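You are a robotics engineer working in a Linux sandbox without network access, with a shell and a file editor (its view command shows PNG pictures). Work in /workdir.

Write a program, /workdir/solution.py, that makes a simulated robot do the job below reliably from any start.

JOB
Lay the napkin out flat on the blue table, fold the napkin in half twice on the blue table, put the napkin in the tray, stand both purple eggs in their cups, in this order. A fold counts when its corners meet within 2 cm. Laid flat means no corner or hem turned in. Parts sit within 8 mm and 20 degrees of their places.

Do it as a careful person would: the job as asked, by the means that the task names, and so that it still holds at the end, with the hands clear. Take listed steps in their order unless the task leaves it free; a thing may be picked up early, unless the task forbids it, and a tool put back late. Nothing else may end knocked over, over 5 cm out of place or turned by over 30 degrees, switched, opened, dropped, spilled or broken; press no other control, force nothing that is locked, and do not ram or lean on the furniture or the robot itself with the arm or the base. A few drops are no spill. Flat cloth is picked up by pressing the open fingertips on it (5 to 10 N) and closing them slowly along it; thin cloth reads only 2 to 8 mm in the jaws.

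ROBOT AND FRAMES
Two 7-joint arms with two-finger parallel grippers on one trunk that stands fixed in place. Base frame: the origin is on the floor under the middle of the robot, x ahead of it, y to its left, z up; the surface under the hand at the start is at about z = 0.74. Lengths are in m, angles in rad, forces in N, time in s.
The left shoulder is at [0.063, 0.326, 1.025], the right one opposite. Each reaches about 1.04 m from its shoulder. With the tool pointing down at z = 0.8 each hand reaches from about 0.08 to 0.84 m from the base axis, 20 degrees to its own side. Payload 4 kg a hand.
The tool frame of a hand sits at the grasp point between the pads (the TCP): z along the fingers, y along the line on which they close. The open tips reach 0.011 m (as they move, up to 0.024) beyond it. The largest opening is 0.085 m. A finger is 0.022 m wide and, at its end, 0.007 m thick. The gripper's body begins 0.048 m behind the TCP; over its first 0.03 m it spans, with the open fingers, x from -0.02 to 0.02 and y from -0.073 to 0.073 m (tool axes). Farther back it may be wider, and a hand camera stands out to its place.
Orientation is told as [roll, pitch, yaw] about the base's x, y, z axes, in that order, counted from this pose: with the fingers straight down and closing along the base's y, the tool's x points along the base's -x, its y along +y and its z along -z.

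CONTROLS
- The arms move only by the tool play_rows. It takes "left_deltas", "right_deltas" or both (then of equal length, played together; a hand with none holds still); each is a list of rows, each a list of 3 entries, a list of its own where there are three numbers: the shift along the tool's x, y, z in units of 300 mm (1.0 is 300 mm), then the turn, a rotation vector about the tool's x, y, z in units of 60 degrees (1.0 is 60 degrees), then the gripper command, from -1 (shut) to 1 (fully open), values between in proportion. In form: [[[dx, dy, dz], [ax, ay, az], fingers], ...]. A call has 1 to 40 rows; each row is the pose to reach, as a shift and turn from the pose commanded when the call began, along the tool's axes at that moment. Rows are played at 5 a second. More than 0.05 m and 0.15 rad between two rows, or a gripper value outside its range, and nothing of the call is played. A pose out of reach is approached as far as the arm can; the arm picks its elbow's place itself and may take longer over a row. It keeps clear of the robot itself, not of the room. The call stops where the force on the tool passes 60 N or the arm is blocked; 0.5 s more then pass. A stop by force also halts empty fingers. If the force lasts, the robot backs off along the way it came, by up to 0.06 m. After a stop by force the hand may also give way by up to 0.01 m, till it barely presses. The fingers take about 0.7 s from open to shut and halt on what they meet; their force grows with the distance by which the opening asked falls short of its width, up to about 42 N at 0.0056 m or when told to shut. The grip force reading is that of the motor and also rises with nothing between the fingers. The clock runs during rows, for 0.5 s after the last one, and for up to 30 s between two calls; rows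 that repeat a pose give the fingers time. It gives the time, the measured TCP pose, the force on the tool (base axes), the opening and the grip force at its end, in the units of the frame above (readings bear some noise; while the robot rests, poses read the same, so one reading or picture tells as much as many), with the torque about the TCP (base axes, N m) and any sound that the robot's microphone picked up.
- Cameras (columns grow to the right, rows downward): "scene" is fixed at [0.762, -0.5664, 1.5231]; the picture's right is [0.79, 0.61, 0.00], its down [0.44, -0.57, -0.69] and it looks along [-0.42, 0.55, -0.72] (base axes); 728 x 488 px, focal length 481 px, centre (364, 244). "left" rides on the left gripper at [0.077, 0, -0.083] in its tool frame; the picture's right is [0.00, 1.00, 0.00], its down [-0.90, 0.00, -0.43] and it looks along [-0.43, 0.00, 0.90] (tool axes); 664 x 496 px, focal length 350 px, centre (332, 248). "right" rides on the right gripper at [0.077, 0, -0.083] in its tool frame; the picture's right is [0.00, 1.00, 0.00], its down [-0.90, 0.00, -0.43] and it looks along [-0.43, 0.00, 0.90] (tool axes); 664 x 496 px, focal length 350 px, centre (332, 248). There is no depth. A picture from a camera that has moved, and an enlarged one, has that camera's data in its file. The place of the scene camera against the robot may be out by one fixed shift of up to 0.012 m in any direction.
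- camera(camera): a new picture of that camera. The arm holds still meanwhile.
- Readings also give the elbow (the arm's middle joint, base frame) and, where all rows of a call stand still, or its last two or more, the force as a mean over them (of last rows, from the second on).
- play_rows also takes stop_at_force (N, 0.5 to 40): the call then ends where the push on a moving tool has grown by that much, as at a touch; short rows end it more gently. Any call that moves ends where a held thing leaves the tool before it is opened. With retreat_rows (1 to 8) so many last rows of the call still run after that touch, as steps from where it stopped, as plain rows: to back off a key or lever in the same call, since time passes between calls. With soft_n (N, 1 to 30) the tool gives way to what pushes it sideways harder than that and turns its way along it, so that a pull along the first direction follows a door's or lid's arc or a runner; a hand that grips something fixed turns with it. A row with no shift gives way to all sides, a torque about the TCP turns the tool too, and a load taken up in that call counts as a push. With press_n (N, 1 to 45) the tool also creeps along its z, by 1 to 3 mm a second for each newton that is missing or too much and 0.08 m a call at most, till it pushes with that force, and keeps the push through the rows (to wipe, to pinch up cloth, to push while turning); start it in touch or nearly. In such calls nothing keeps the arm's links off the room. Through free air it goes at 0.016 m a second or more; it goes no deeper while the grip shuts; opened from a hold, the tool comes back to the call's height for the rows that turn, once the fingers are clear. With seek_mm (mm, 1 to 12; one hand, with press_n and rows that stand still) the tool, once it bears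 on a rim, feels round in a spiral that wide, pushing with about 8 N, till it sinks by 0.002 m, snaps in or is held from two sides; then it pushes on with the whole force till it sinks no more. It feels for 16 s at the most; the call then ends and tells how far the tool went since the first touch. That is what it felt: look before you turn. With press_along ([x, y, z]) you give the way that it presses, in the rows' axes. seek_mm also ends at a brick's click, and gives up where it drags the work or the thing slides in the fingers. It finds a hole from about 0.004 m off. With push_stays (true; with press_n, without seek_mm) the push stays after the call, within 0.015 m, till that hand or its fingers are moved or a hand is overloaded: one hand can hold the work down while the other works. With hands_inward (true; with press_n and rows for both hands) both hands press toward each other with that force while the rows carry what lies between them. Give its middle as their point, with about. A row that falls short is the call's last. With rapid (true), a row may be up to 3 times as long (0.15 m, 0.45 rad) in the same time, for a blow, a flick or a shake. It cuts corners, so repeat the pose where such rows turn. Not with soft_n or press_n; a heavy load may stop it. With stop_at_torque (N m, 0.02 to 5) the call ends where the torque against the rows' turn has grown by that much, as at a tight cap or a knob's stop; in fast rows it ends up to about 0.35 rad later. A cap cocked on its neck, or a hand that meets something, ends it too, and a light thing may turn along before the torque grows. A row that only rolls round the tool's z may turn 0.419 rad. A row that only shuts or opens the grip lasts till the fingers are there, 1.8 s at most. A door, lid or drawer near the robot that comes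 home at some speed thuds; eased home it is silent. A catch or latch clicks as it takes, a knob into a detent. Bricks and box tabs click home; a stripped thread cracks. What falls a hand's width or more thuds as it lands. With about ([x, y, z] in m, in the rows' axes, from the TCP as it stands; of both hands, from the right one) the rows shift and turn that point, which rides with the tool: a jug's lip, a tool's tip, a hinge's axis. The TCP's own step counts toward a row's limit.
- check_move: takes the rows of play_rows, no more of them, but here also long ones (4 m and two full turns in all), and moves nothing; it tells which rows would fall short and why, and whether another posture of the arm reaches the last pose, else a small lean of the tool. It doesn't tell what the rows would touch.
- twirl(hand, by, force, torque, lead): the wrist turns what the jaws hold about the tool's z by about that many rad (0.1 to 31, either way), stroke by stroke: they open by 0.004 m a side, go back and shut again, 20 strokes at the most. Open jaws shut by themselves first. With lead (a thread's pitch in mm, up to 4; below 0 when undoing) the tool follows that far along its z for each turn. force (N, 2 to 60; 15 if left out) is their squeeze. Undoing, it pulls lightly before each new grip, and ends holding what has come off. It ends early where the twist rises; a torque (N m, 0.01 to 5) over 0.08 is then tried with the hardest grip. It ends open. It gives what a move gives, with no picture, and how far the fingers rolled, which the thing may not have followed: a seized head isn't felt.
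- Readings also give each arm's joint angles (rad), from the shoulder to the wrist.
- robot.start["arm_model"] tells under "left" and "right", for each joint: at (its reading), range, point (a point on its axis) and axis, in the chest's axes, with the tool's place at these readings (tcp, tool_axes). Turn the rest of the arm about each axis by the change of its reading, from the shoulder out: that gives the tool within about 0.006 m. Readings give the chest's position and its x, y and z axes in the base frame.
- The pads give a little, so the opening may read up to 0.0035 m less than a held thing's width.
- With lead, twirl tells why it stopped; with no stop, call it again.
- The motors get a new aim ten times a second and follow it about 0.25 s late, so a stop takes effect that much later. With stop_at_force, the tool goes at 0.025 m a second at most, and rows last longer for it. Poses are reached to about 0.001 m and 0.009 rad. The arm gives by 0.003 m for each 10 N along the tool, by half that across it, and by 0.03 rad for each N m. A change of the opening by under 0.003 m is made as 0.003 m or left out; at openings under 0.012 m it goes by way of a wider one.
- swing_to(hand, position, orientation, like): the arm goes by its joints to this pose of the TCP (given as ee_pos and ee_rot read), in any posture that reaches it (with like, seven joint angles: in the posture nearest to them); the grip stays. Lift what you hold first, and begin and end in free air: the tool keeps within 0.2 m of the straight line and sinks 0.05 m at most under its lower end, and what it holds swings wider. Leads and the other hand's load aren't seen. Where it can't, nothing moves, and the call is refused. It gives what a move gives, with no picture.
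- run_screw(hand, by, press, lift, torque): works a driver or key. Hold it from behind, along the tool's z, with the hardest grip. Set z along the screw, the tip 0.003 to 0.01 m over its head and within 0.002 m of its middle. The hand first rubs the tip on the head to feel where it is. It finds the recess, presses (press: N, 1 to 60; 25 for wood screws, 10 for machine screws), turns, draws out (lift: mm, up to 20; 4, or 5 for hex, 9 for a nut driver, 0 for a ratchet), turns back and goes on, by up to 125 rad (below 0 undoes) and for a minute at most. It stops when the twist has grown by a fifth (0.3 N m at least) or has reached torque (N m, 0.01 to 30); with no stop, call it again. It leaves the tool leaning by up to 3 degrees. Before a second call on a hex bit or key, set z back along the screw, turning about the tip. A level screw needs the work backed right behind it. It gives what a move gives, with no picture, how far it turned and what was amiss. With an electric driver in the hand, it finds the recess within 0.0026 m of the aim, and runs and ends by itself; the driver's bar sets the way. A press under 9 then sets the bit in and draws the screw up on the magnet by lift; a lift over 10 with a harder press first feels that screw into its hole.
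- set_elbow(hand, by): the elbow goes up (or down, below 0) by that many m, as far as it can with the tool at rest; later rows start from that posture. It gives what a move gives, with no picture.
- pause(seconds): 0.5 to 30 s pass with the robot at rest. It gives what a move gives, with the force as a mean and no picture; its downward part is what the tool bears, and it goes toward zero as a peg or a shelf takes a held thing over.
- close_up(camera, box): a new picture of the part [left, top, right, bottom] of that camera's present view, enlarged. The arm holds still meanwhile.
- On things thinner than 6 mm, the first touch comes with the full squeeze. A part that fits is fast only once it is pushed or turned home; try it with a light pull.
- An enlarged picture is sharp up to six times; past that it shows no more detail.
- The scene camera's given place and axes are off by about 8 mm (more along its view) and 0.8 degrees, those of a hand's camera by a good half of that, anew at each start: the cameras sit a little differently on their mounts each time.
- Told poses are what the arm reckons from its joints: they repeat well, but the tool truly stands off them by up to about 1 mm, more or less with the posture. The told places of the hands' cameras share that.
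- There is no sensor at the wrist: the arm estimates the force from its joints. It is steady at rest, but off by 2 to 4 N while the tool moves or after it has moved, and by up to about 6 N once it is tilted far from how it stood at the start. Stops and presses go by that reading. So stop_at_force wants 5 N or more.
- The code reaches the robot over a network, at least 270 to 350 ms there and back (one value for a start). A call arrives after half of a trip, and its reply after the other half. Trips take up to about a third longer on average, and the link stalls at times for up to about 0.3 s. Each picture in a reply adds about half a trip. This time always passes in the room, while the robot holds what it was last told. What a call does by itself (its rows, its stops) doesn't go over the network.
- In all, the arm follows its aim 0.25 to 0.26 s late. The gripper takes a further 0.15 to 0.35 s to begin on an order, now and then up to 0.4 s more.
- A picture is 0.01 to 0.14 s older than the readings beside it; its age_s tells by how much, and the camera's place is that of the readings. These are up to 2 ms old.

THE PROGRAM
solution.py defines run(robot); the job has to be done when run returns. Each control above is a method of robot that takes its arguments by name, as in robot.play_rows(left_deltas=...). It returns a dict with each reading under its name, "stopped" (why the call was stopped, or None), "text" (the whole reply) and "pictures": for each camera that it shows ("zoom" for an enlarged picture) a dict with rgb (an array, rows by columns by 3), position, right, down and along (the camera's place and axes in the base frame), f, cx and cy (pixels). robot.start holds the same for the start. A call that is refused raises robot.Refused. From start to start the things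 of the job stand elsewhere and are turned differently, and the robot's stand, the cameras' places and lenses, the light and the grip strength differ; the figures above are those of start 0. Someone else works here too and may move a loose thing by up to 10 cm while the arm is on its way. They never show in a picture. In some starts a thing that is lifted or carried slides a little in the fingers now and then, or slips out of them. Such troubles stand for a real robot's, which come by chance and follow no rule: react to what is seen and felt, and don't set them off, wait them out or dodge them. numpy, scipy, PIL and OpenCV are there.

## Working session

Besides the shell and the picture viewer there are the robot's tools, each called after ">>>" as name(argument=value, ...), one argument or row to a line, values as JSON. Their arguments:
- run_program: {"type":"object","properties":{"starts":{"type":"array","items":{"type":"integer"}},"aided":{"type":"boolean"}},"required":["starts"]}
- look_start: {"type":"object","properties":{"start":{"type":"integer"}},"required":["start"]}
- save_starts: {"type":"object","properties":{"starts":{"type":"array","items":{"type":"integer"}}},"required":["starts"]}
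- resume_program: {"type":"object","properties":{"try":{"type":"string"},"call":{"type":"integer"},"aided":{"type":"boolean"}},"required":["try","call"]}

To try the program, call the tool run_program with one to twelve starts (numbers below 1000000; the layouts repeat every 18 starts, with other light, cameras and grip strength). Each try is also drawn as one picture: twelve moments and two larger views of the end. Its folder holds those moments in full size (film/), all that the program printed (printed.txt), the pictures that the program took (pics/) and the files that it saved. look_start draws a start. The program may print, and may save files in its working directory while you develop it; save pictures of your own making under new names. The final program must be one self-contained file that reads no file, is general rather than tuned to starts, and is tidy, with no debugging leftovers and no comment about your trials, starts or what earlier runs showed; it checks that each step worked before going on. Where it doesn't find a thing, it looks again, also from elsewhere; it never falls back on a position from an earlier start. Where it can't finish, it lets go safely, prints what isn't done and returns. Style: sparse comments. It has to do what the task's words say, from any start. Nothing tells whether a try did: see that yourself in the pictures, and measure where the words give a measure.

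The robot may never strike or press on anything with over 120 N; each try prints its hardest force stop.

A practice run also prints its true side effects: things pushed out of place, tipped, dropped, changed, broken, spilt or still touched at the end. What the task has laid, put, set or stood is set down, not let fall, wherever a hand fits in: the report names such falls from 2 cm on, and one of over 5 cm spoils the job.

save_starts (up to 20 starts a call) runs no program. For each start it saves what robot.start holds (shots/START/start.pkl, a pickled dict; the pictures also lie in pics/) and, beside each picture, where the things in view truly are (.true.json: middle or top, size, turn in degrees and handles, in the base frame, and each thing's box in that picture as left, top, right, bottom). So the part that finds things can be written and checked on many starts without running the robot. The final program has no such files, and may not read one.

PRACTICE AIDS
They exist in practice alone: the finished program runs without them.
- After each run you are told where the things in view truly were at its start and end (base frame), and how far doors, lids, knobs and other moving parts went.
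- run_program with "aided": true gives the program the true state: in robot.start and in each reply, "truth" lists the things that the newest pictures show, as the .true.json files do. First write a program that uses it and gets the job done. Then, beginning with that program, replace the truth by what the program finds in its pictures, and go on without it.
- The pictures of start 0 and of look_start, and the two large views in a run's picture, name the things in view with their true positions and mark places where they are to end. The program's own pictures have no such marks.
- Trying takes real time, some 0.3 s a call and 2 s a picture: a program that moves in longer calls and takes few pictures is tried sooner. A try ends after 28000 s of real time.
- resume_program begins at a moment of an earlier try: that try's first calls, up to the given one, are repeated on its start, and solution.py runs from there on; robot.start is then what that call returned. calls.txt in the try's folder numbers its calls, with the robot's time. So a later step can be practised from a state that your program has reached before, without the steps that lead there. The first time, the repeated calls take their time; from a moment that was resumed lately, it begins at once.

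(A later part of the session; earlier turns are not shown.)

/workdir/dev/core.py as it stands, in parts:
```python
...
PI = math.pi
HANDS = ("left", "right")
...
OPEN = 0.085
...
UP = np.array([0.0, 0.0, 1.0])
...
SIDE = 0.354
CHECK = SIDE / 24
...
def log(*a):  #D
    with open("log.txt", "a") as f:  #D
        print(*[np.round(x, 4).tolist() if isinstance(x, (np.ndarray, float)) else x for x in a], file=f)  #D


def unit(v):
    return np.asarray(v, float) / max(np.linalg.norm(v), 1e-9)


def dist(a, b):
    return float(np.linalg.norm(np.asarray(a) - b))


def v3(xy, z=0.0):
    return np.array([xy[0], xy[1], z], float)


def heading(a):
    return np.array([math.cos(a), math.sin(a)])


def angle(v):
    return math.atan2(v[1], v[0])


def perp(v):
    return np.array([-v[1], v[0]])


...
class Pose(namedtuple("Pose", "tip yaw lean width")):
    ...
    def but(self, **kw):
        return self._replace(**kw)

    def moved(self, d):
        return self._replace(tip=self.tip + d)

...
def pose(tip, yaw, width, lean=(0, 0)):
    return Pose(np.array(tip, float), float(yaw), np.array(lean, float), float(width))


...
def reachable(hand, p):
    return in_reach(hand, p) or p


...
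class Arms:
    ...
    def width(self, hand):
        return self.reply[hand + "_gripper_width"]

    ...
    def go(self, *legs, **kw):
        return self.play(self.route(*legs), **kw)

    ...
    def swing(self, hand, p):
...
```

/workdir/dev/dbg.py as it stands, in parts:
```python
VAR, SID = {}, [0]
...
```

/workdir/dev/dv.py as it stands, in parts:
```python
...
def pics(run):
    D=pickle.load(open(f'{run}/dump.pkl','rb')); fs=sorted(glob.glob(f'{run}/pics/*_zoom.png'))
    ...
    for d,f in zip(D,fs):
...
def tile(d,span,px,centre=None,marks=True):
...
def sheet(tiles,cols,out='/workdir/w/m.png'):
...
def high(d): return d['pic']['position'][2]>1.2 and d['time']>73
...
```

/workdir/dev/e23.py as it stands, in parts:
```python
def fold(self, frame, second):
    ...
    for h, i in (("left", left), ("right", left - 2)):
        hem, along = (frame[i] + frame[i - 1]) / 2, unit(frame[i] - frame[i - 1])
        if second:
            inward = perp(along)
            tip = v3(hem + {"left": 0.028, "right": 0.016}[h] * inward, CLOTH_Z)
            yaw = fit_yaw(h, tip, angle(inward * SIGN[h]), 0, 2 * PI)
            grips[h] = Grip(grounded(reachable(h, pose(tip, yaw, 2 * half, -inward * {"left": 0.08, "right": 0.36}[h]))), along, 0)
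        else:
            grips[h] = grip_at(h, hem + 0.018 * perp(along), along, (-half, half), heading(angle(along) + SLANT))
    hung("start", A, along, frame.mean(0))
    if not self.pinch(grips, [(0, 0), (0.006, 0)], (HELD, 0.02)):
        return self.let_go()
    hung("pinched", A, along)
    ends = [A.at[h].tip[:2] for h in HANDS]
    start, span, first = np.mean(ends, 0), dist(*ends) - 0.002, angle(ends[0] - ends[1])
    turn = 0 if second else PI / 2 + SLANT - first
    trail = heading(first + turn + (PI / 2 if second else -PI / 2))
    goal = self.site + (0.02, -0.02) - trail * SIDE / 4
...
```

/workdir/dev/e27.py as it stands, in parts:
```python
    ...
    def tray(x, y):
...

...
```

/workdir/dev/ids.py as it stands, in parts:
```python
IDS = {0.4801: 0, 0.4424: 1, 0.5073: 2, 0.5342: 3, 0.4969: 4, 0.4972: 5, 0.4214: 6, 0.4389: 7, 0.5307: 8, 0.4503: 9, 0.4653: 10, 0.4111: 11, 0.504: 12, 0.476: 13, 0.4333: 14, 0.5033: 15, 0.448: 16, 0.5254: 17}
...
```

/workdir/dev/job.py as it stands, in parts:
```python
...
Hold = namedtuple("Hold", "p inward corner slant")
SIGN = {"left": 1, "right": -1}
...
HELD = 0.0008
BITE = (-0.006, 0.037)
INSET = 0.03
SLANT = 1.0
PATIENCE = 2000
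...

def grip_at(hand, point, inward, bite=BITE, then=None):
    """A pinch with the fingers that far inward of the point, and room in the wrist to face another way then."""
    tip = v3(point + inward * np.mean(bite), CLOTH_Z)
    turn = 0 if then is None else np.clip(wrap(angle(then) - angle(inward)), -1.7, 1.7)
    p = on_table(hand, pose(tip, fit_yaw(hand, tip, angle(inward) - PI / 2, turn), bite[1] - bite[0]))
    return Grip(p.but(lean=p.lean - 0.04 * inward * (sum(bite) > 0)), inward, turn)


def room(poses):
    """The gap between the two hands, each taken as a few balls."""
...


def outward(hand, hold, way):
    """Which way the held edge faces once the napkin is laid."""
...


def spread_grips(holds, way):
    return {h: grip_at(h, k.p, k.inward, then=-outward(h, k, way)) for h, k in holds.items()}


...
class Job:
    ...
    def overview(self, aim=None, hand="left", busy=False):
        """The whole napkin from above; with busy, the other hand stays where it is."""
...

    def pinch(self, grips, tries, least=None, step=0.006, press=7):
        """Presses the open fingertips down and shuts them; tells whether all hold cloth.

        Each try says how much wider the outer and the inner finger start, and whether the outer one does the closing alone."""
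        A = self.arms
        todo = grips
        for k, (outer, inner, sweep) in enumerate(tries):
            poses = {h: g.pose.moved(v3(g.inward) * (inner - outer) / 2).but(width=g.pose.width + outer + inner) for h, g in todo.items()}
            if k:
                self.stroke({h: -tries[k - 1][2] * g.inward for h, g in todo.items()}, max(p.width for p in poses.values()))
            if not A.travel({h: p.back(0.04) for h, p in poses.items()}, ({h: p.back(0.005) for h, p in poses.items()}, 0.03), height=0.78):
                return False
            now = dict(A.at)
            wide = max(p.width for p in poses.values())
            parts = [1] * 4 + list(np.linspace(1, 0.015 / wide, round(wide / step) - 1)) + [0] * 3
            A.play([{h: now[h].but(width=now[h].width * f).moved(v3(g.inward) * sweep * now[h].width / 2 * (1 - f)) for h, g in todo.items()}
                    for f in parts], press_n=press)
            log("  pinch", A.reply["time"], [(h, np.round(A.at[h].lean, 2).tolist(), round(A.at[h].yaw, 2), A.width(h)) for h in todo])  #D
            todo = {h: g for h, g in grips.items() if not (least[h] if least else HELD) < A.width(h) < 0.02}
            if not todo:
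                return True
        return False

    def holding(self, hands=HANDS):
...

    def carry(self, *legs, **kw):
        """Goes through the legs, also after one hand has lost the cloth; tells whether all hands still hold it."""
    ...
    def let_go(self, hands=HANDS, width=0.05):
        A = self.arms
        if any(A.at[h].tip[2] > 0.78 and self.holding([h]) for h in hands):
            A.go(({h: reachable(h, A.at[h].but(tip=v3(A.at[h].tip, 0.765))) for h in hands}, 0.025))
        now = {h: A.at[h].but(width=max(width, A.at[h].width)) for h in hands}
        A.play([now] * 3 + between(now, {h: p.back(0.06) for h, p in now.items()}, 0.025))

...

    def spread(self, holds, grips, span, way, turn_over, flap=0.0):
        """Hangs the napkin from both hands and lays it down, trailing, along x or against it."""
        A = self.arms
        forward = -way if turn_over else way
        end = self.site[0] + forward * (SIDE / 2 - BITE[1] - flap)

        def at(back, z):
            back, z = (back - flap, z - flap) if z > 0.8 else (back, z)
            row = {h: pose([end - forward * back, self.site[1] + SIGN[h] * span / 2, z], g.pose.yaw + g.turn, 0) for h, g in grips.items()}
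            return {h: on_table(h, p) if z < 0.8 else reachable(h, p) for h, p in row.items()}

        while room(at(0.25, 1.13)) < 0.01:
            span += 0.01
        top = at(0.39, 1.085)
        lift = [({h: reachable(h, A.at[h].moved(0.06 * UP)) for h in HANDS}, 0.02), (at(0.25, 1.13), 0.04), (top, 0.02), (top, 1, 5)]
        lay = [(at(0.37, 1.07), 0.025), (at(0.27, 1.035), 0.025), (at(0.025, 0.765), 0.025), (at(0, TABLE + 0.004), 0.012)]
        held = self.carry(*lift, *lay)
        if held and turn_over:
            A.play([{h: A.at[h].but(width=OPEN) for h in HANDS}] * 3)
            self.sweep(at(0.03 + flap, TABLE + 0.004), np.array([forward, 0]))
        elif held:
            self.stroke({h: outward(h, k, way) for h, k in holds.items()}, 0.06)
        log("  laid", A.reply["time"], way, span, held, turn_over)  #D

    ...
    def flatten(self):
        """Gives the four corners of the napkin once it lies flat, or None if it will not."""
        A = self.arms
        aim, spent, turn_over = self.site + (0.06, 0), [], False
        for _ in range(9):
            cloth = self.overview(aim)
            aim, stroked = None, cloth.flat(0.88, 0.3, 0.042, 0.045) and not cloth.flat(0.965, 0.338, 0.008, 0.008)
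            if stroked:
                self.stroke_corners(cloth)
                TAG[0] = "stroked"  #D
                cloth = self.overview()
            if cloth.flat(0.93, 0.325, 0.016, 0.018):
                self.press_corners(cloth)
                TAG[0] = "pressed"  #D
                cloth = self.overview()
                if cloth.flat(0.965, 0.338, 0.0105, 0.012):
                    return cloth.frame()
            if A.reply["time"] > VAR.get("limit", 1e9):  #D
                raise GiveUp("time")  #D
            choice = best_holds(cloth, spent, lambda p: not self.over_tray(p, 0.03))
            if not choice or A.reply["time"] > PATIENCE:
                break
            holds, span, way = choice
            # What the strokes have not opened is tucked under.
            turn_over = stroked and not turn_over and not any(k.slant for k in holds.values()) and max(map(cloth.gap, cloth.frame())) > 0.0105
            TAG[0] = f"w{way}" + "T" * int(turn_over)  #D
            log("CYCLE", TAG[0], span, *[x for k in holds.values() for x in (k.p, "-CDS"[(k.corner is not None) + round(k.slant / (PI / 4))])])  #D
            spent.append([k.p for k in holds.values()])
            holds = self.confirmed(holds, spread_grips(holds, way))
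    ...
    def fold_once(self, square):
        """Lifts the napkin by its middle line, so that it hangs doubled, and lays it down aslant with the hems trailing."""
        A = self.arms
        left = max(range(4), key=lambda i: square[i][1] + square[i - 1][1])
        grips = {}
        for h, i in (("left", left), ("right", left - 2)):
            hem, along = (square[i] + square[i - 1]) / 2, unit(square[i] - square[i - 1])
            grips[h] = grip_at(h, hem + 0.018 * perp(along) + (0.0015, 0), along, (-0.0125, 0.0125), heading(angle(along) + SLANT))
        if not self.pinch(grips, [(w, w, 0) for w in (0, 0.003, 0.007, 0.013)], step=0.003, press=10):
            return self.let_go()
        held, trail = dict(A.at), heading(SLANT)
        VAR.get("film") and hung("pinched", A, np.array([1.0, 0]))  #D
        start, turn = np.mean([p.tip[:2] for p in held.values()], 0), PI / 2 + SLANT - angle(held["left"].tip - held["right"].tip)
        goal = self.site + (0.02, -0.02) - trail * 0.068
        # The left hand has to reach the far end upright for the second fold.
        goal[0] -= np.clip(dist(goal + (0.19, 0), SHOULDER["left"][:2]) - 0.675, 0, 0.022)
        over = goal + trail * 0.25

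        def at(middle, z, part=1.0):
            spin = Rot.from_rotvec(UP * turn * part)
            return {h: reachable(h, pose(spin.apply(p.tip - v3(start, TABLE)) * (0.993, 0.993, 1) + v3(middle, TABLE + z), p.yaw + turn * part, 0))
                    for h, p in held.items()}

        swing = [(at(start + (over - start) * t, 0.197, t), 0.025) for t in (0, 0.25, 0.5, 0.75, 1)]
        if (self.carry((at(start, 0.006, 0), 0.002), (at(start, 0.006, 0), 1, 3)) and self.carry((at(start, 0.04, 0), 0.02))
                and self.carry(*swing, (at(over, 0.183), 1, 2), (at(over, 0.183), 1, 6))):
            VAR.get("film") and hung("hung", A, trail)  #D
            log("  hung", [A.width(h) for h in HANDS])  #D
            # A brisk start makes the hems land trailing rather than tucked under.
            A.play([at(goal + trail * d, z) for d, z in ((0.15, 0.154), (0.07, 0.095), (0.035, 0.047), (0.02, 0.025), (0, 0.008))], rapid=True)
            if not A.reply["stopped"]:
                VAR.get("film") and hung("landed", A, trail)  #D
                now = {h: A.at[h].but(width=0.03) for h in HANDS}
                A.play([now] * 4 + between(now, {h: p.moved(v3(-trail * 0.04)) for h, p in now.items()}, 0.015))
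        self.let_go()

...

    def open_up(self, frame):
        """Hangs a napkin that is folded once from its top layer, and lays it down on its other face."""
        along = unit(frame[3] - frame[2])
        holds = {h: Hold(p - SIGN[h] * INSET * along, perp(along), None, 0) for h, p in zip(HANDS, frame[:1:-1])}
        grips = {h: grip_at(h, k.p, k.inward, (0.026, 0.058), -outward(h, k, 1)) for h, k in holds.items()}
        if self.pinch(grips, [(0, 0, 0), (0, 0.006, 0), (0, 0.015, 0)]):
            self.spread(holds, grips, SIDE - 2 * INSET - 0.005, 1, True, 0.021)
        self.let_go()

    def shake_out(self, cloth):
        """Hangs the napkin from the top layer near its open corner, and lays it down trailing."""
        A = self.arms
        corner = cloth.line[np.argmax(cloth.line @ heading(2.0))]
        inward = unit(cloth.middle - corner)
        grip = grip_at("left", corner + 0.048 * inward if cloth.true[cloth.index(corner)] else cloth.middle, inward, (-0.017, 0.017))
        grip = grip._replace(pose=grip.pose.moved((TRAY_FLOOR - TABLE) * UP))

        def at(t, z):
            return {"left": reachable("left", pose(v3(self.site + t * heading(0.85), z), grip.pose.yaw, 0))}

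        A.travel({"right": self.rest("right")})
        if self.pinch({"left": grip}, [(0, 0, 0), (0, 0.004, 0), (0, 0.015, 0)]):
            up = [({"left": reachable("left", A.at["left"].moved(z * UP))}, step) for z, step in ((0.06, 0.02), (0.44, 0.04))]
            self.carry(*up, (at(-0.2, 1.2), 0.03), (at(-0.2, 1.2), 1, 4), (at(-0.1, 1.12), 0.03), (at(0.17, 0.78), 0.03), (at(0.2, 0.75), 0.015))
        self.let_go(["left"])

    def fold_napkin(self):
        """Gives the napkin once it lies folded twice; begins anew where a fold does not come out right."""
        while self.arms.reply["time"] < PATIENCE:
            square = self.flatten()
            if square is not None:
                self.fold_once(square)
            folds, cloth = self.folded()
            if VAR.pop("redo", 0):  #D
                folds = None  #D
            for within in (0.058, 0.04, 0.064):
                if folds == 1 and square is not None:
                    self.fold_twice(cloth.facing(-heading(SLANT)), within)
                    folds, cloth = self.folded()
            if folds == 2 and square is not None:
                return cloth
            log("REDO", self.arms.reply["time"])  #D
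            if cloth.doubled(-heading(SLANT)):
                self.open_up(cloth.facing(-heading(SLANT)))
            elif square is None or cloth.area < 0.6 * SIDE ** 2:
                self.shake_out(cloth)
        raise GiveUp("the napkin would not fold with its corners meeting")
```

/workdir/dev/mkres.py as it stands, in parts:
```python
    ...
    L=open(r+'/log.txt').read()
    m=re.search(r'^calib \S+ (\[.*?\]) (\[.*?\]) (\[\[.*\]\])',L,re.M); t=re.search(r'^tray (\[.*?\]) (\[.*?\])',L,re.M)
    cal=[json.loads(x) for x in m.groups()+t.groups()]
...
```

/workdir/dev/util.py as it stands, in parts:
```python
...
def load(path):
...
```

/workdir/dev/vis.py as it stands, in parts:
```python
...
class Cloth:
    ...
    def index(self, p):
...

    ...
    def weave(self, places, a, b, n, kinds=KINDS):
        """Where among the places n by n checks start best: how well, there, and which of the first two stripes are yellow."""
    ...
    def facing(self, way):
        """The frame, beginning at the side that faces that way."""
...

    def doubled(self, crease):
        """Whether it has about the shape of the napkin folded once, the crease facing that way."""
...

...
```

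```bash
cd /workdir; for r in runs/067_*; do awk -v n=$(basename $r) '/^REDO/{s=1;o="";next} /^  pinch|^  laid|^  lost/{if(s)o=o $0} /^overview/{if(s)print n,o,$1,$2,$3; s=0}' $r/log.txt; done | sed -E "s/067_start/s/; s/'//g; s/, /,/g; s/  pinch [0-9.]+//g; s/\((left|right),\[[^]]*\],[0-9.]+,([0-9.]+)\)/\1\2/g; s/left/L/g; s/right/R/g; s/0\.00//g" | cut -c1-170
cat > dev/t19.py <<'E'
import sys,re; sys.path.insert(0,'/workdir/dev')
from dv import *
T=[]
for r in sys.argv[1:]:
    L=open(r+'/log.txt').read()
    ts=[float(x) for x in re.findall(r'^REDO.*\n(?:  .*\n)*?  laid.*\n(?:  .*\n)*overview (\S+)',L,re.M)]
    T+=[tile(d,0.5,250) for d in pics(r) if any(abs(d['time']-t)<0.06 for t in ts)]
sheet(T,4)
E
python dev/t19.py runs/067_*
```

```text
s30  [L0.0,R0.0] [L0.0,R0.0] [L21,R0.0] overview 288.9 0.5
s30  [L0.0,R0.0] [L21,R0.0] [R0.0] overview 679.7 0.5
s31  [L0.0103] overview 334.7 0.22
s32  overview 239.4 0.9
s32  [L19] overview 500.6 0.31
s33  [L19,R0.0] [R0.0] [R0.0] overview 377.1 0.48
s34  [L0.0,R0.0] [L0.0,R0.0] [L19,R19]  laid 276.0 1 0.289 True True overview 281.9 0.83
s34  [L04,R08] [L19,R0.0] [R19]  laid 480.3 1 0.289 True True overview 486.0 0.98
s35  [L85] overview 324.3 0.3
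s35  [L63] overview 614.8 0.27
s36  [L0.0,R0.0] [L19,R0.0] [R0.0] overview 215.1 0.49
s36  [L12] overview 556.3 0.28
s37  [L0.0,R2] [L0.0] [L2]  laid 273.4 1 0.289 True True overview 279.6 0.96
s37  [L0.0,R16] [L0.0] [L6]  laid 474.5 1 0.289 True True overview 480.1 0.49
s38  [L0.0,R54] [L24] [R0.0] overview 272.6 0.5
s38  [L0.0] [L07] [L17] overview 618.5 0.32
s39  [L0.0,R0.0] [L16,R0.0] [R0.0] overview 295.4 0.49
s40  [L0.0,R4] [L0.0] [L36]  laid 315.4 1 0.289 True True overview 321.3 0.48
s40  [L0.0] [L0.0] [L0.0] overview 494.0 0.3
s40  [L2,R24]  laid 762.3 1 0.289 True True overview 768.8 0.97
s40  [L36] overview 975.6 0.45
```

View /workdir/w/m.png

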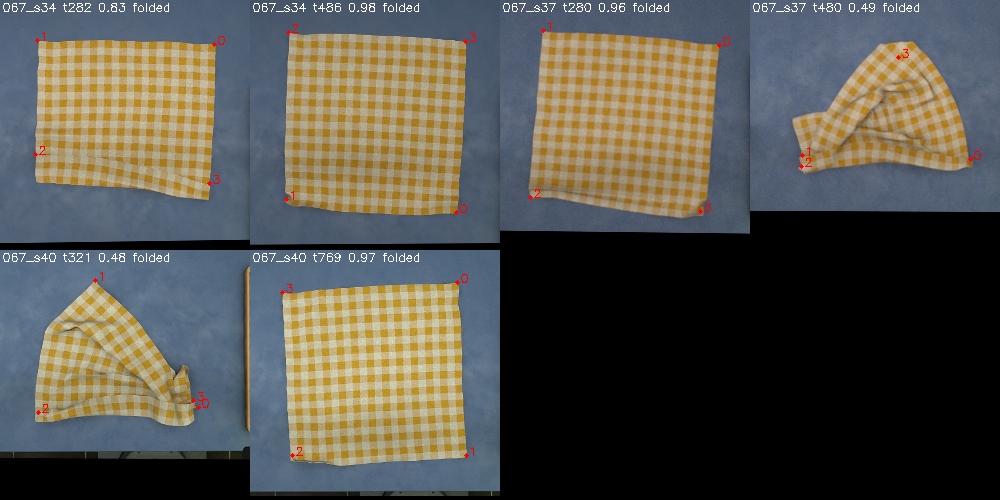

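```bash
cd /workdir; grep -A1 -h "def fold" dev/job_021.py dev/job_045.py dev/job_047.py dev/job_052.py dev/job_old.py | grep -v '^--' | cut -c1-170; for f in dev/e[0-9].py dev/e1[0-9].py dev/e2[0-6].py; do echo "$f: $(grep -m2 -E '^\s*(def |#|""")' $f | tr '\n' ' ' | cut -c1-110)"; done; ls runs | sed 's/_start.*//' | uniq -c | awk '{printf "%s:%s ",$2,$1}'; ls /workdir /workdir/w | head -40
```

```text
    def fold_once(self, square):
        """Lifts the napkin by its middle line, so that it hangs doubled, and lays it down aslant."""
    def fold_once(self, square):
        """Lifts the napkin by its middle line, so that it hangs doubled, and lays it down aslant."""
    def fold_twice(self, cloth):
        """Turns the far end of the doubled napkin over onto its near end."""
    def fold_once(self, square):
        """Lifts the napkin by its middle line, so that it hangs doubled, and lays it down aslant."""
    def fold_twice(self, cloth):
        """Turns the far end of the doubled napkin over onto its near end."""
    def fold(self, grips, turn, trail, thick):
        """Lifts the napkin by its middle line, so that it hangs doubled, turns it and lays it down with the hems trailing."""
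    def fold_once(self, square):
        left = max(range(4), key=lambda i: square[i][1] + square[i - 1][1])
    def fold_twice(self, frame):
        left = max((i for i in range(4) if dist(frame[i], frame[i - 1]) > 0.26), key=lambda i: frame[i][1] + frame[i - 1][1])
dev/e1.py: def run(robot): 
dev/e2.py: def run(robot):     def both(x, z, half, **k): 
dev/e3.py: def unit(v): def v3(xy, z): 
dev/e4.py: def run(robot): 
dev/e5.py: def main(robot):     def look(tag): 
dev/e6.py: def main(robot):     def truth(tag, cam="left"): 
dev/e7.py: def main(robot):     def look(tag, y=y0): 
dev/e8.py: def main(robot):     def truth(tag, cam="left"): 
dev/e9.py: def main(robot):     def truth(tag, cam="left"): 
dev/e10.py: def main(robot):     def truth(tag, cam="left"): 
dev/e11.py: def main(robot):             def at(x, z): 
dev/e12.py: def main(robot): 
dev/e13.py: def main(robot):     def G(h, p, n, z, w): 
dev/e14.py: def main(robot):     def G(h, p, n, z, w): 
dev/e15.py: def main(robot):     def truth(tag, cam="left"): 
dev/e16.py: def main(robot):             def at(back, z): 
dev/e17.py: def main(robot):     def truth(tag, cam="left"): 
dev/e18.py: def main(robot):             def at(d, z, w=0): 
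dev/e19.py: def main(robot): 
dev/e20.py: def main(robot): 
dev/e21.py: def main(robot): 
dev/e22.py: def main(robot): 
dev/e23.py: def fold(self, frame, second):     def at(middle, z, part=1.0): 
dev/e24.py: def stag(tag, A, inward, cam="right"):     """corners relative to the lowest-index bottom layer, in layer orde
dev/e25.py: def stag(tag, A, inward, cam="right"):     """corners relative to the lowest-index bottom layer, in layer orde
dev/e26.py: def flip(J, frame):     def at(h, p, z, width=0.0, tilt=0.0): 
002:1 003:4 004:8 005:1 006:8 007:8 008:1 009:1 010:12 011:1 012:1 013:1 014:1 015:1 016:2 017:8 018:8 019:1 020:1 021:10 022:1 023:1 024:1 025:1 026:1 027:1 028:1 029:12 030:1 031:1 032:1 033:1 034:12 035:1 036:1 037:12 038:3 039:3 040:1 041:12 042:8 043:1 044:1 045:1 046:1 047:12 048:1 049:1 050:1 051:1 052:12 053:12 054:1 055:1 056:1 057:12 058:1 059:1 060:1 061:1 062:1 063:1 064:1 065:1 066:1 067:12 /workdir:
dev
log.txt
pics
runs
shots
solution.py
start0
w

/workdir/w:
m.png
m2.png
scenes0.png
scenes1.png
scenes2.png
```

```bash
cd /workdir; cat > dev/t20.py <<'E'
import sys,re; sys.path.insert(0,'/workdir/dev')
from dv import *
T=[]
for r in sys.argv[2:]:
    D=[d for d in pics(r) if high(d) and d['nap']]
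    for a,b in zip(D,D[1:]):
        if a['tag']=='pressed' and b['tag']=='folded' and 0.45<b['nap']['lies_open']<0.55:
            c=np.array(b['nap']['own_corners']); c0=np.array(a['nap']['own_corners'])
            near=np.argsort(c0[:,0])[:2]; out=[]; worst=0
            for i in sorted(near,key=lambda i:-c0[i,1]):
                j=min((j for j in range(4) if j not in near),key=lambda j:abs(c0[j,1]-c0[i,1]))
                d=c[j]-c[i]; t=heading(1.0); worst=max(worst,np.linalg.norm(d))
                out.append(f"top-bot along {d[:2]@t*1000:3.0f} side {d[:2]@perp(t)*1000:3.0f} z {(c[j,2]-.74)*1000:2.0f}/{(c[i,2]-.74)*1000:2.0f} (was {(c0[j,2]-.74)*1000:.0f}/{(c0[i,2]-.74)*1000:.0f})")
            print(b['name'],' | '.join(out))
            if worst>float(sys.argv[1]): T+=[tile(a,0.44,250),tile(b,0.44,250)]
sheet(T,4)
E
python dev/t20.py 0.019 runs/067_*
```

```text
067_s30 t230 top-bot along   4 side  -4 z  8/ 1 (was 7/1) | top-bot along  -1 side   2 z  2/ 1 (was 1/6)
067_s30 t617 top-bot along  -7 side  -9 z 19/ 5 (was 14/7) | top-bot along  -8 side  -9 z  7/ 1 (was 3/12)
067_s31 t504 top-bot along   5 side   3 z  7/ 1 (was 7/10) | top-bot along -10 side   4 z 21/ 5 (was 19/3)
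067_s32 t408 top-bot along  17 side   6 z  2/ 1 (was 3/1) | top-bot along   7 side   6 z  1/ 1 (was 1/8)
067_s33 t309 top-bot along  33 side  -1 z  6/ 1 (was 9/10) | top-bot along  12 side -16 z  9/ 1 (was 1/17)
067_s34 t210 top-bot along   2 side  12 z  2/ 1 (was 1/1) | top-bot along  12 side  13 z  2/ 1 (was 1/1)
067_s34 t417 top-bot along -35 side  12 z  3/ 1 (was 2/7) | top-bot along  -0 side  12 z  2/ 1 (was 1/1)
067_s34 t584 top-bot along   3 side   1 z  1/ 1 (was 1/9) | top-bot along  -5 side  -1 z  2/ 1 (was 1/2)
067_s36 t170 top-bot along   1 side   6 z  5/ 1 (was 3/1) | top-bot along   5 side   9 z  1/ 1 (was 1/1)
067_s37 t203 top-bot along   4 side   5 z  2/ 1 (was 3/1) | top-bot along   5 side   4 z  3/ 1 (was 2/4)
067_s37 t388 top-bot along   2 side  -5 z  2/ 1 (was 1/6) | top-bot along  41 side -49 z  1/ 2 (was 1/9)
067_s38 t220 top-bot along   3 side   7 z  6/ 1 (was 6/1) | top-bot along  -4 side   4 z  2/ 1 (was 1/1)
067_s39 t247 top-bot along   5 side   1 z  2/ 1 (was 1/3) | top-bot along   3 side   2 z  3/ 1 (was 2/1)
067_s40 t247 top-bot along   5 side   2 z  5/ 1 (was 5/1) | top-bot along  -0 side   2 z  6/ 1 (was 3/3)
067_s40 t721 top-bot along   5 side -11 z  1/ 1 (was 1/8) | top-bot along -76 side   6 z 17/ 3 (was 11/7)
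067_s40 t875 top-bot along   3 side  -5 z  3/ 1 (was 1/15) | top-bot along  -3 side  -3 z  3/ 1 (was 1/6)
067_s41 t274 top-bot along  19 side   7 z  2/ 1 (was 2/1) | top-bot along   3 side   6 z  7/ 1 (was 6/1)
```

View /workdir/w/m.png

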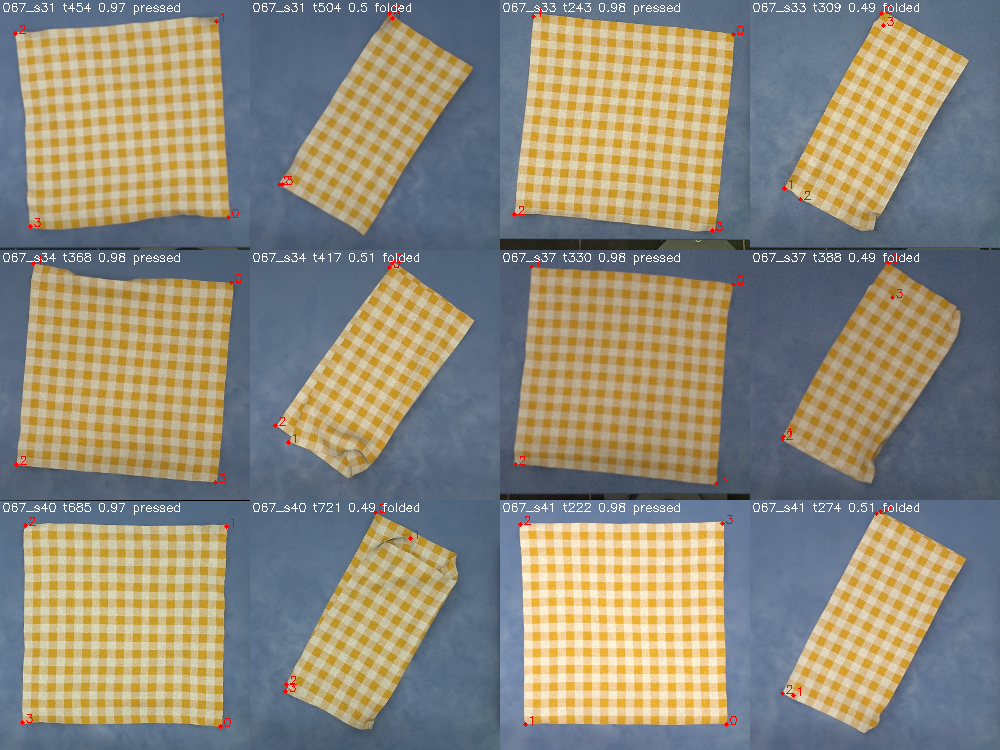

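```bash
cd /workdir; for r in runs/047_* runs/052_* runs/053_* runs/057_* runs/063*; do awk -v n=$(basename $r) '/^  square/{s=1;o=""} /^CYCLE/{s=0;c++} /^  pinch|^  hung|^  lost/{if(s)o=o $0} /^FOLD/{if(s)print n,"c" c,o,$4,$6,$7; s=0}' $r/log.txt; done | sed -E "s/_start/s/; s/'//g; s/, /,/g; s/  pinch [0-9.]+//g; s/\((left|right),\[([^]]*)\],[0-9.]+,([0-9.]+)\)/\1\3(\2)/g; s/left/L/g; s/right/R/g; s/0\.00//g; s/\(-?0.0,-?0.0\)//g" | cut -c1-150; python dev/t20.py 1 runs/057_* 2>&1 | grep top-bot
```

```text
047s0 c3  [L26,R19(0.0,-0.01)] 0.51 0.756 z
047s1 c4  [L21,R21] 0.51 0.752 z
047s11 c2  [L19(-0.01,-0.0),R19] 0.49 0.755 z
047s13 c5  [L24(-0.01,-0.01),R2] 0.51 0.753 z
047s15 c8  [L19,R19] 0.5 0.754 z
047s16 c1  [L2,R2] 0.51 0.752 z
047s2 c1  [L24(-0.01,-0.0),R24(-0.01,-0.0)] 0.51 0.755 z
047s3 c4  [L24,R24] 0.51 0.754 z
047s4 c3  [L21(-0.01,-0.0),R21] 0.49 0.762 z
047s5 c1  [L21,R25] 0.53 0.755 z
047s8 c6  [L19(-0.01,0.0),R19] 0.5 0.755 z
047s9 c1  [L24(-0.01,-0.0),R24(-0.0,-0.01)] 0.5 0.76 z
052s11 c2  [L19(-0.0,-0.01),R19(-0.0,-0.01)] 0.51 0.752 z
052s15 c3  [L19,R19] 0.51 0.755 z
052s2 c3  [L24,R2(-0.01,-0.0)] 0.51 0.76 z
052s3 c1  [L21,R21(0.0,-0.01)] 0.51 0.752 z
052s4 c4  [L21(-0.01,-0.0),R21(-0.0,-0.01)] 0.51 0.753 z
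052s5 c1  [L21,R21] 0.51 0.751 z
052s8 c1  [L19,R19] 0.51 0.751 z
052s9 c1  [L2,R2] 0.51 0.752 z
053s1 c1  [L36(-0.01,0.0),R21] 0.51 [5,8]
053s11 c2  [L19,R19(-0.0,-0.01)] 0.51 [7,7]
053s13 c5  [L68(-0.01,0.0),R2] 0.51 [19,52]
053s15 c6  [L19,R48(0.01,-0.09)] 0.51 [11,11]
053s16 c3  [L2,R2(-0.0,0.01)] 0.51 [1,10]
053s2 c2  [L2,R2(0.01,-0.0)] 0.51 [5,5]
053s3 c1  [L24,R21] 0.51 [4,5]
053s3 c9  [L73,R21]  lost [0.0,21] 0.37 320 
053s4 c3  [L21,R21] 0.52 [5,7]
053s5 c1  [L21,R21(-0.01,-0.0)] 0.5 [7,7]
053s6 c2  [L2,R2] 0.51 [4,4]
053s6 c7  [L2,R2] 0.51 [26,49]
053s8 c2  [L19(-0.01,-0.0),R19(0.01,-0.0)] 0.51 [8,11]
053s9 c8  [L2,R2] 0.5 [5,11]
057s18 c1  [L19,R19] 0.51 [5,6]
057s19 c6  [L4(-0.01,-0.0),R44(-0.01,-0.0)] 0.48 [7,35]
057s19 c9  [L0.0112,R2(-0.0,-0.01)] 0.5 [7,19]
057s20 c1  [L2(-0.01,-0.0),R2] 0.51 [6,6]
057s21 c2  [L2,R2(-0.0,-0.01)] 0.51 [3,6]
057s22 c2  [L36,R21] 0.51 [5,7]
057s23 c1  [L21,R73(-0.0,-0.01)]  lost [21,0.0] 0.47 [42,259]
057s23 c6  [L21,R52] 0.51 [3,14]
057s24 c5  [L19,R19] 0.52 [22,34]
057s24 c8  [L17,R19(-0.01,0.0)] 0.52 [19,36]
057s25 c1  [L0.0104,R2] 0.51 [2,5]
057s26 c2  [L21,R67]  lost [21,0.0] 0.48 [39,264]
057s26 c4  [L21,R21] 0.5 [15,15]
057s27 c1  [L2(-0.01,-0.0),R2] 0.51 [4,7]
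057s28 c1  [L19,R19] 0.51 [5,7]
057s29 c2  [L21(-0.01,0.0),R21(-0.01,-0.0)] 0.51 [6,15]
057s29 c8  [L21,R21] 0.49 [9,18]
057_s18 t189 top-bot along   3 side   4 z  2/ 1 (was 2/1) | top-bot along  -2 side   6 z  2/ 1 (was 1/1)
057_s19 t362 top-bot along   4 side  -5 z 10/ 6 (was 10/6) | top-bot along  35 side  -8 z  2/ 2 (was 1/7)
057_s19 t584 top-bot along  -1 side   7 z  2/ 1 (was 1/15) | top-bot along   8 side  17 z  3/ 5 (was 1/5)
057_s20 t192 top-bot along   5 side   1 z  3/ 1 (was 2/1) | top-bot along   1 side   6 z  2/ 1 (was 1/1)
057_s21 t221 top-bot along   2 side   2 z  1/ 1 (was 1/1) | top-bot along   1 side   4 z  5/ 1 (was 3/1)
057_s22 t228 top-bot along   2 side   4 z  7/ 1 (was 7/1) | top-bot along   0 side   0 z  6/ 1 (was 3/7)
057_s23 t170 top-bot along -18 side  38 z  1/ 1 (was 1/1) | top-bot along 178 side -244 z  7/ 1 (was 7/2)
057_s23 t612 top-bot along  -3 side  -6 z 14/ 2 (was 11/3) | top-bot along  -3 side  -1 z  3/ 4 (was 1/2)
057_s24 t439 top-bot along  11 side -18 z 10/ 4 (was 10/3) | top-bot along -26 side -22 z  7/ 9 (was 3/1)
057_s24 t684 top-bot along -34 side  12 z  2/ 3 (was 4/5) | top-bot along   4 side  17 z  9/ 1 (was 2/14)
057_s25 t196 top-bot along   4 side  -2 z  4/ 1 (was 2/1) | top-bot along  -0 side   2 z  2/ 1 (was 1/1)
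057_s26 t221 top-bot along -14 side  36 z  3/ 2 (was 1/3) | top-bot along 190 side -233 z  2/ 3 (was 2/3)
057_s26 t541 top-bot along   0 side -13 z 12/ 5 (was 11/3) | top-bot along -11 side  -9 z  5/ 1 (was 6/4)
057_s27 t201 top-bot along   5 side   3 z  5/ 1 (was 4/1) | top-bot along   0 side   4 z  2/ 1 (was 1/1)
057_s28 t195 top-bot along   7 side   2 z  1/ 1 (was 1/1) | top-bot along   1 side   4 z  4/ 1 (was 4/10)
057_s29 t227 top-bot along   1 side   6 z  3/ 1 (was 1/2) | top-bot along  -1 side   7 z 14/ 1 (was 10/7)
057_s29 t654 top-bot along  -0 side   8 z  7/ 2 (was 6/1) | top-bot along   6 side  17 z  1/ 3 (was 1/3)
```

```bash
cd /workdir; for r in runs/057_* runs/067_*; do awk -v n=$(basename $r) 'BEGIN{o=n} /^overview/{a=$3} /^CYCLE/{o=o " " a $2} /^  lost/{o=o "!"} /^FOLD/{if($4>0.4||l!="F")o=o " " a "F"; l="F"} /^CYCLE/{l=""} /^REDO/{o=o " |"} END{print o}' $r/log.txt; done | sed -E 's/_start/s/; s/0\.//g; s/w1/+/g; s/w-1/-/g'
```

```text
057s18 31+ 51F
057s19 31+! 3+ 38+ 43- 47+ 8- 48F | 42+ 5- 74+ 5F |
057s20 29+ 51F
057s21 32+ 82- 51F 5F |! 5- 49+ 43- 33+ 53- 79+ 84- 97+T
057s22 34+ 79- 51F!
057s23 32+! 47F |! 47+ 64- 98-T 98+ 96-T 51F
057s24 31+ 9+ 96-T 97- 93+T 52F | 37+ 51- 97+T 52F |
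057s25 32+ 51F
057s26 34+ 82+! 48F | 48+ 83- 5F 48F | 44-
057s27 32+ 51F
057s28 33+ 51F
057s29 35+ 78- 51F 27-! 17- 29- 32- 37+ 95-T 49F 48F
067s30 3+ 51F | 5- 48+ 46- 49+ 52+ 96-T 52F 5F |
067s31 29- 42+ 95-T! 27F | 22+ 36- 5F
067s32 29+ 81- 9F | 96- 5F 49F | 31+ 46- 45-
067s33 28+ 72- 95+T 49F 48F | 48- 46+ 45- 49+ 47- 5+ 61-
067s34 36+ 51F | 83+ 51F | 51F
067s35 34+ 77- 42+! 26F | 3+ 44- 99+ 28F | 27+
067s36 31+ 51F | 49+ 14- 25+ 31- 31- 31- 31- 41+ 65- 87F | 28+ 26-
067s37 31+ 5F | 49F 48F | 49+ 56+ 31- 68+
067s38 29+ 51F | 5+ 42- 45+ 46+! 47+ 2+ 2- 38- 36+ 73F | 32-
067s39 32+ 87- 5F | 49+
067s40 34+ 82- 51F | 48+! 3F | 3- 48+ 79+ 83- 49F | 51F 5F |
067s41 32+ 93- 51F
```

```bash
cd /workdir/dev; python - <<'E'
s=open('job.py').read()
def rep(a,b):
    global s
    assert s.count(a)==1,(a,s.count(a))
    s=s.replace(a,b)

rep('''def grip_at(hand, point, inward, bite=BITE, then=None):
    """A pinch with the fingers that far inward of the point, and room in the wrist to face another way then."""''',
'''def grip_at(hand, point, inward, bite=BITE, then=None, tilt=0.0):
    """A pinch with the fingers that far inward of the point, and room in the wrist to face another way then."""''')
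rep("p.lean - 0.04 * inward * (sum(bite) > 0)","p.lean - tilt * inward")
rep("grip_at(h, k.p, k.inward, then=-outward(h, k, way))","grip_at(h, k.p, k.inward, BITE, -outward(h, k, way), 0.04)")
rep("def pinch(self, grips, tries, least=None, step=0.006, press=7):","def pinch(self, grips, tries, least=None, most=0.02, step=0.006, press=7):")
rep("(least[h] if least else HELD) < A.width(h) < 0.02}","(least[h] if least else HELD) < A.width(h) < most}")

rep('''        if any(A.at[h].tip[2] > 0.78 and self.holding([h]) for h in hands):
            A.go(({h: reachable(h, A.at[h].but(tip=v3(A.at[h].tip, 0.765))) for h in hands}, 0.025))
''','''        height = max(A.at[h].tip[2] * self.holding([h]) for h in hands)
        if height > 0.78:
            ahead = max(self.edge + 0.2 - min(A.at[h].tip[0] for h in hands), 0) if height > 0.95 else 0
            over = {h: A.at[h].moved((ahead, 0, 0)) for h in hands}
            A.go({h: reachable(h, p) for h, p in over.items()}, ({h: reachable(h, p.but(tip=v3(p.tip, 0.765))) for h, p in over.items()}, 0.025))
''')

rep('''    def spread(self, holds''','''    def draw_apart(self, span):
        """Lifts the held cloth a little and draws the hands that far apart, or until it is taut; gives how far they are."""
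        A = self.arms
        self.carry(({h: reachable(h, A.at[h].moved(0.06 * UP)) for h in HANDS}, 0.02))
        chord = A.at["left"].tip - A.at["right"].tip
        more = span - np.linalg.norm(chord)
        if more > 0.005 and self.holding():
            self.carry(({h: reachable(h, A.at[h].moved(SIGN[h] * unit(chord) * more / 2)) for h in HANDS}, 0.005), stop_at_force=12)
            if A.reply["stopped"] and self.holding():
                return dist(A.at["left"].tip, A.at["right"].tip) - 0.015
        return span

    def spread(self, holds''')
rep('''            span += 0.01
        top = at(0.39, 1.085)
        lift = [({h: reachable(h, A.at[h].moved(0.06 * UP)) for h in HANDS}, 0.02), (at(0.25, 1.13), 0.04), (top, 0.02), (top, 1, 5)]
''','''            span += 0.01
        span = self.draw_apart(span)
        if room(at(0.25, 1.13)) < 0.01 or not any(self.holding([h]) for h in HANDS):
            return
        top = at(0.39, 1.085)
        lift = [(at(0.25, 1.13), 0.04), (top, 0.02), (top, 1, 5)]
''')

rep('''        aim, spent, turn_over = self.site + (0.06, 0), [], False
        for _ in range(9):
            cloth = self.overview(aim)
''','''        aim, spent, turn_over, stuck = self.site + (0.06, 0), [], False, 0
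        for _ in range(10):
            cloth = self.overview(aim)
            stuck = stuck + 1 if cloth.area < 0.55 * SIDE ** 2 else 0
''')
rep('''if not choice or A.reply["time"] > PATIENCE:''','''if not choice or stuck > 3 or A.reply["time"] > PATIENCE:''')

rep('''along, (-0.0125, 0.0125), heading(angle(along) + SLANT))
        if not self.pinch(grips, [(w, w, 0) for w in (0, 0.003, 0.007, 0.013)], step=0.003, press=10):''',
'''along, (-half, half), heading(angle(along) + SLANT))
        if not self.pinch(grips, [(w, w, 0) for w in (0, 0.001, 0.002)], most=0.0055, step=0.004, press=9):''')
rep('''        grips = {}
        for h, i in (("left", left)''','''        grips, half = {}, VAR["rows"] * CHECK + 0.001
        more = (2 - VAR["rows"]) * 0.012
        for h, i in (("left", left)''')
rep("- trail * 0.068\n","- trail * (0.064 + more / 2)\n")
rep("(over - start) * t, 0.197, t)","(over - start) * t, 0.189 + more, t)")
rep('''        if (self.carry((at(start, 0.006, 0), 0.002), (at(start, 0.006, 0), 1, 3)) and self.carry((at(start, 0.04, 0), 0.02))
                and self.carry(*swing, (at(over, 0.183), 1, 2), (at(over, 0.183), 1, 6))):''',
'''        if self.carry((at(start, 0.03, 0), 0.01)) and self.carry(*swing, (at(over, 0.174 + more), 1, 2), (at(over, 0.174 + more), 1, 6)):''')
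rep("((0.15, 0.154), (0.07, 0.095), (0.035, 0.047), (0.02, 0.025), (0, 0.008))","((0.15, 0.146 + more), (0.07, 0.09 + more * 0.6), (0.035, 0.045), (0.02, 0.025), (0, 0.01))")

a=s.index("    def open_up(self"); b=s.index("    def shake_out(self")
s=s[:a]+'''    def open_up(self, cloth):
        """Hangs a napkin that is folded once from its top layer, and lays it down on its other face; tells whether it got hold."""
        frame = cloth.facing(-heading(SLANT))
        along = unit(frame[3] - frame[2])
        inward, holds, grips = perp(along), {}, {}
        for h, corner in zip(HANDS, frame[:1:-1]):
            point = corner - SIGN[h] * INSET * along
            places = point + np.mgrid[22:37, -22:-7].reshape(2, -1).T @ np.array([inward, along]) / 1000
            depth = (cloth.weave(places, inward, along, 2)[1] - point) @ inward
            holds[h] = Hold(point, inward, None, 0)
            grips[h] = grip_at(h, point, inward, (depth - 0.001, depth + 2 * CHECK + 0.001), -outward(h, holds[h], 1))
        held = self.pinch(grips, [(0, 0, 0), (0.001, 0.001, 0), (0.001 - CHECK, 0.001 + CHECK, 0)], most=0.0028, step=0.004)
        if held:
            self.spread(holds, grips, SIDE - 2 * INSET - 0.005, 1, True, 0.021)
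        self.let_go()
        return held

'''+s[b:]
rep("[(0, 0, 0), (0, 0.004, 0), (0, 0.015, 0)]","[(w, w, 0) for w in (0, 0.005, 0.013)]")
rep('''            if cloth.doubled(-heading(SLANT)):
                self.open_up(cloth.facing(-heading(SLANT)))
            elif square is None or cloth.area < 0.6 * SIDE ** 2:
                self.shake_out(cloth)
''','''            self.undo(cloth)
''')
rep('''    def fold_napkin(self):''','''    def undo(self, cloth):
        if cloth.area < 0.6 * SIDE ** 2 and not (cloth.doubled(-heading(SLANT)) and self.open_up(cloth)):
            self.shake_out(cloth)

    def fold_napkin(self):''')
open('job.py','w').write(s)
E
python - <<'E'
import re,json,glob,pickle
out={}
for r in sorted(glob.glob('/workdir/runs/067_*')):
    L=open(r+'/log.txt').read()
    m=re.search(r'^calib \S+ (\[.*?\]) (\[.*?\]) (\[\[.*\]\])',L,re.M); t=re.search(r'^tray (\[.*?\]) (\[.*?\])',L,re.M)
    out[int(r.split('start')[-1])%18]=[json.loads(x) for x in m.groups()+t.groups()]
open('/workdir/dev/cal30.py','w').write('\n\nCAL30 = '+repr(out)+'''


def known(robot):
    J = Job(robot); A = J.arms
    sid = IDS[round(robot.start["left_ee_pos"][0], 4)] if round(robot.start["left_ee_pos"][0], 4) in IDS else IDS[min(IDS, key=lambda x: abs(x - robot.start["left_ee_pos"][0]))]
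    log("layout", sid)
    l, r, J.cups, J.tray, J.tray_way = map(np.array, CAL30[sid])
    A.mount, J.edge = {"left": l, "right": r}, J.tray[0] - 0.195
    J.site = np.array([max(J.edge + 0.04, 0.31) + SIDE / 2, J.tray[1] + 0.38])
    A.swing("right", pose([0.45, -0.28, 1.02], PI, OPEN))
    A.swing("left", pose([0.45, 0.26, 1.02], PI, OPEN))
    return J, A, sid
''')
E
for s in 30 31 39; do head -3 ../runs/067_start$s/calls.txt | cut -c1-150; done; ls ../shots | sort -n | tr '\n' ' '
```

```text
1 8.9 s swing_to
2 18.1 s swing_to
3 20.6 s play_rows
1 8.9 s swing_to
2 18.0 s swing_to
3 20.5 s play_rows
1 7.2 s swing_to
2 17.0 s swing_to
3 19.6 s play_rows
0 1 2 3 4 5 6 7 8 9 10 11 12 13 14 15 16 17 
```

```bash
cd /workdir; ls runs/067_start36/pics | head -4; python - <<'E'
import json,glob
for r in ['start0','runs/057_start18','runs/067_start36','shots/3','runs/057_start21','runs/067_start39']:
    f=sorted(glob.glob(r+'/pics/*left.json'))[:1]
    print(r,f and json.load(open(f[0]))['position'])
E
```

```text
000_left.json
000_left.png
000_right.json
000_right.png
start0 [0.4028, 0.2565, 1.1392]
runs/057_start18 [0.4328, 0.1915, 1.1021]
runs/067_start36 [0.4342, 0.1866, 1.0687]
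shots/3 [0.4563, 0.3334, 1.0782]
runs/057_start21 [0.4191, 0.2241, 1.0918]
runs/067_start39 [0.4208, 0.2177, 1.1452]
```

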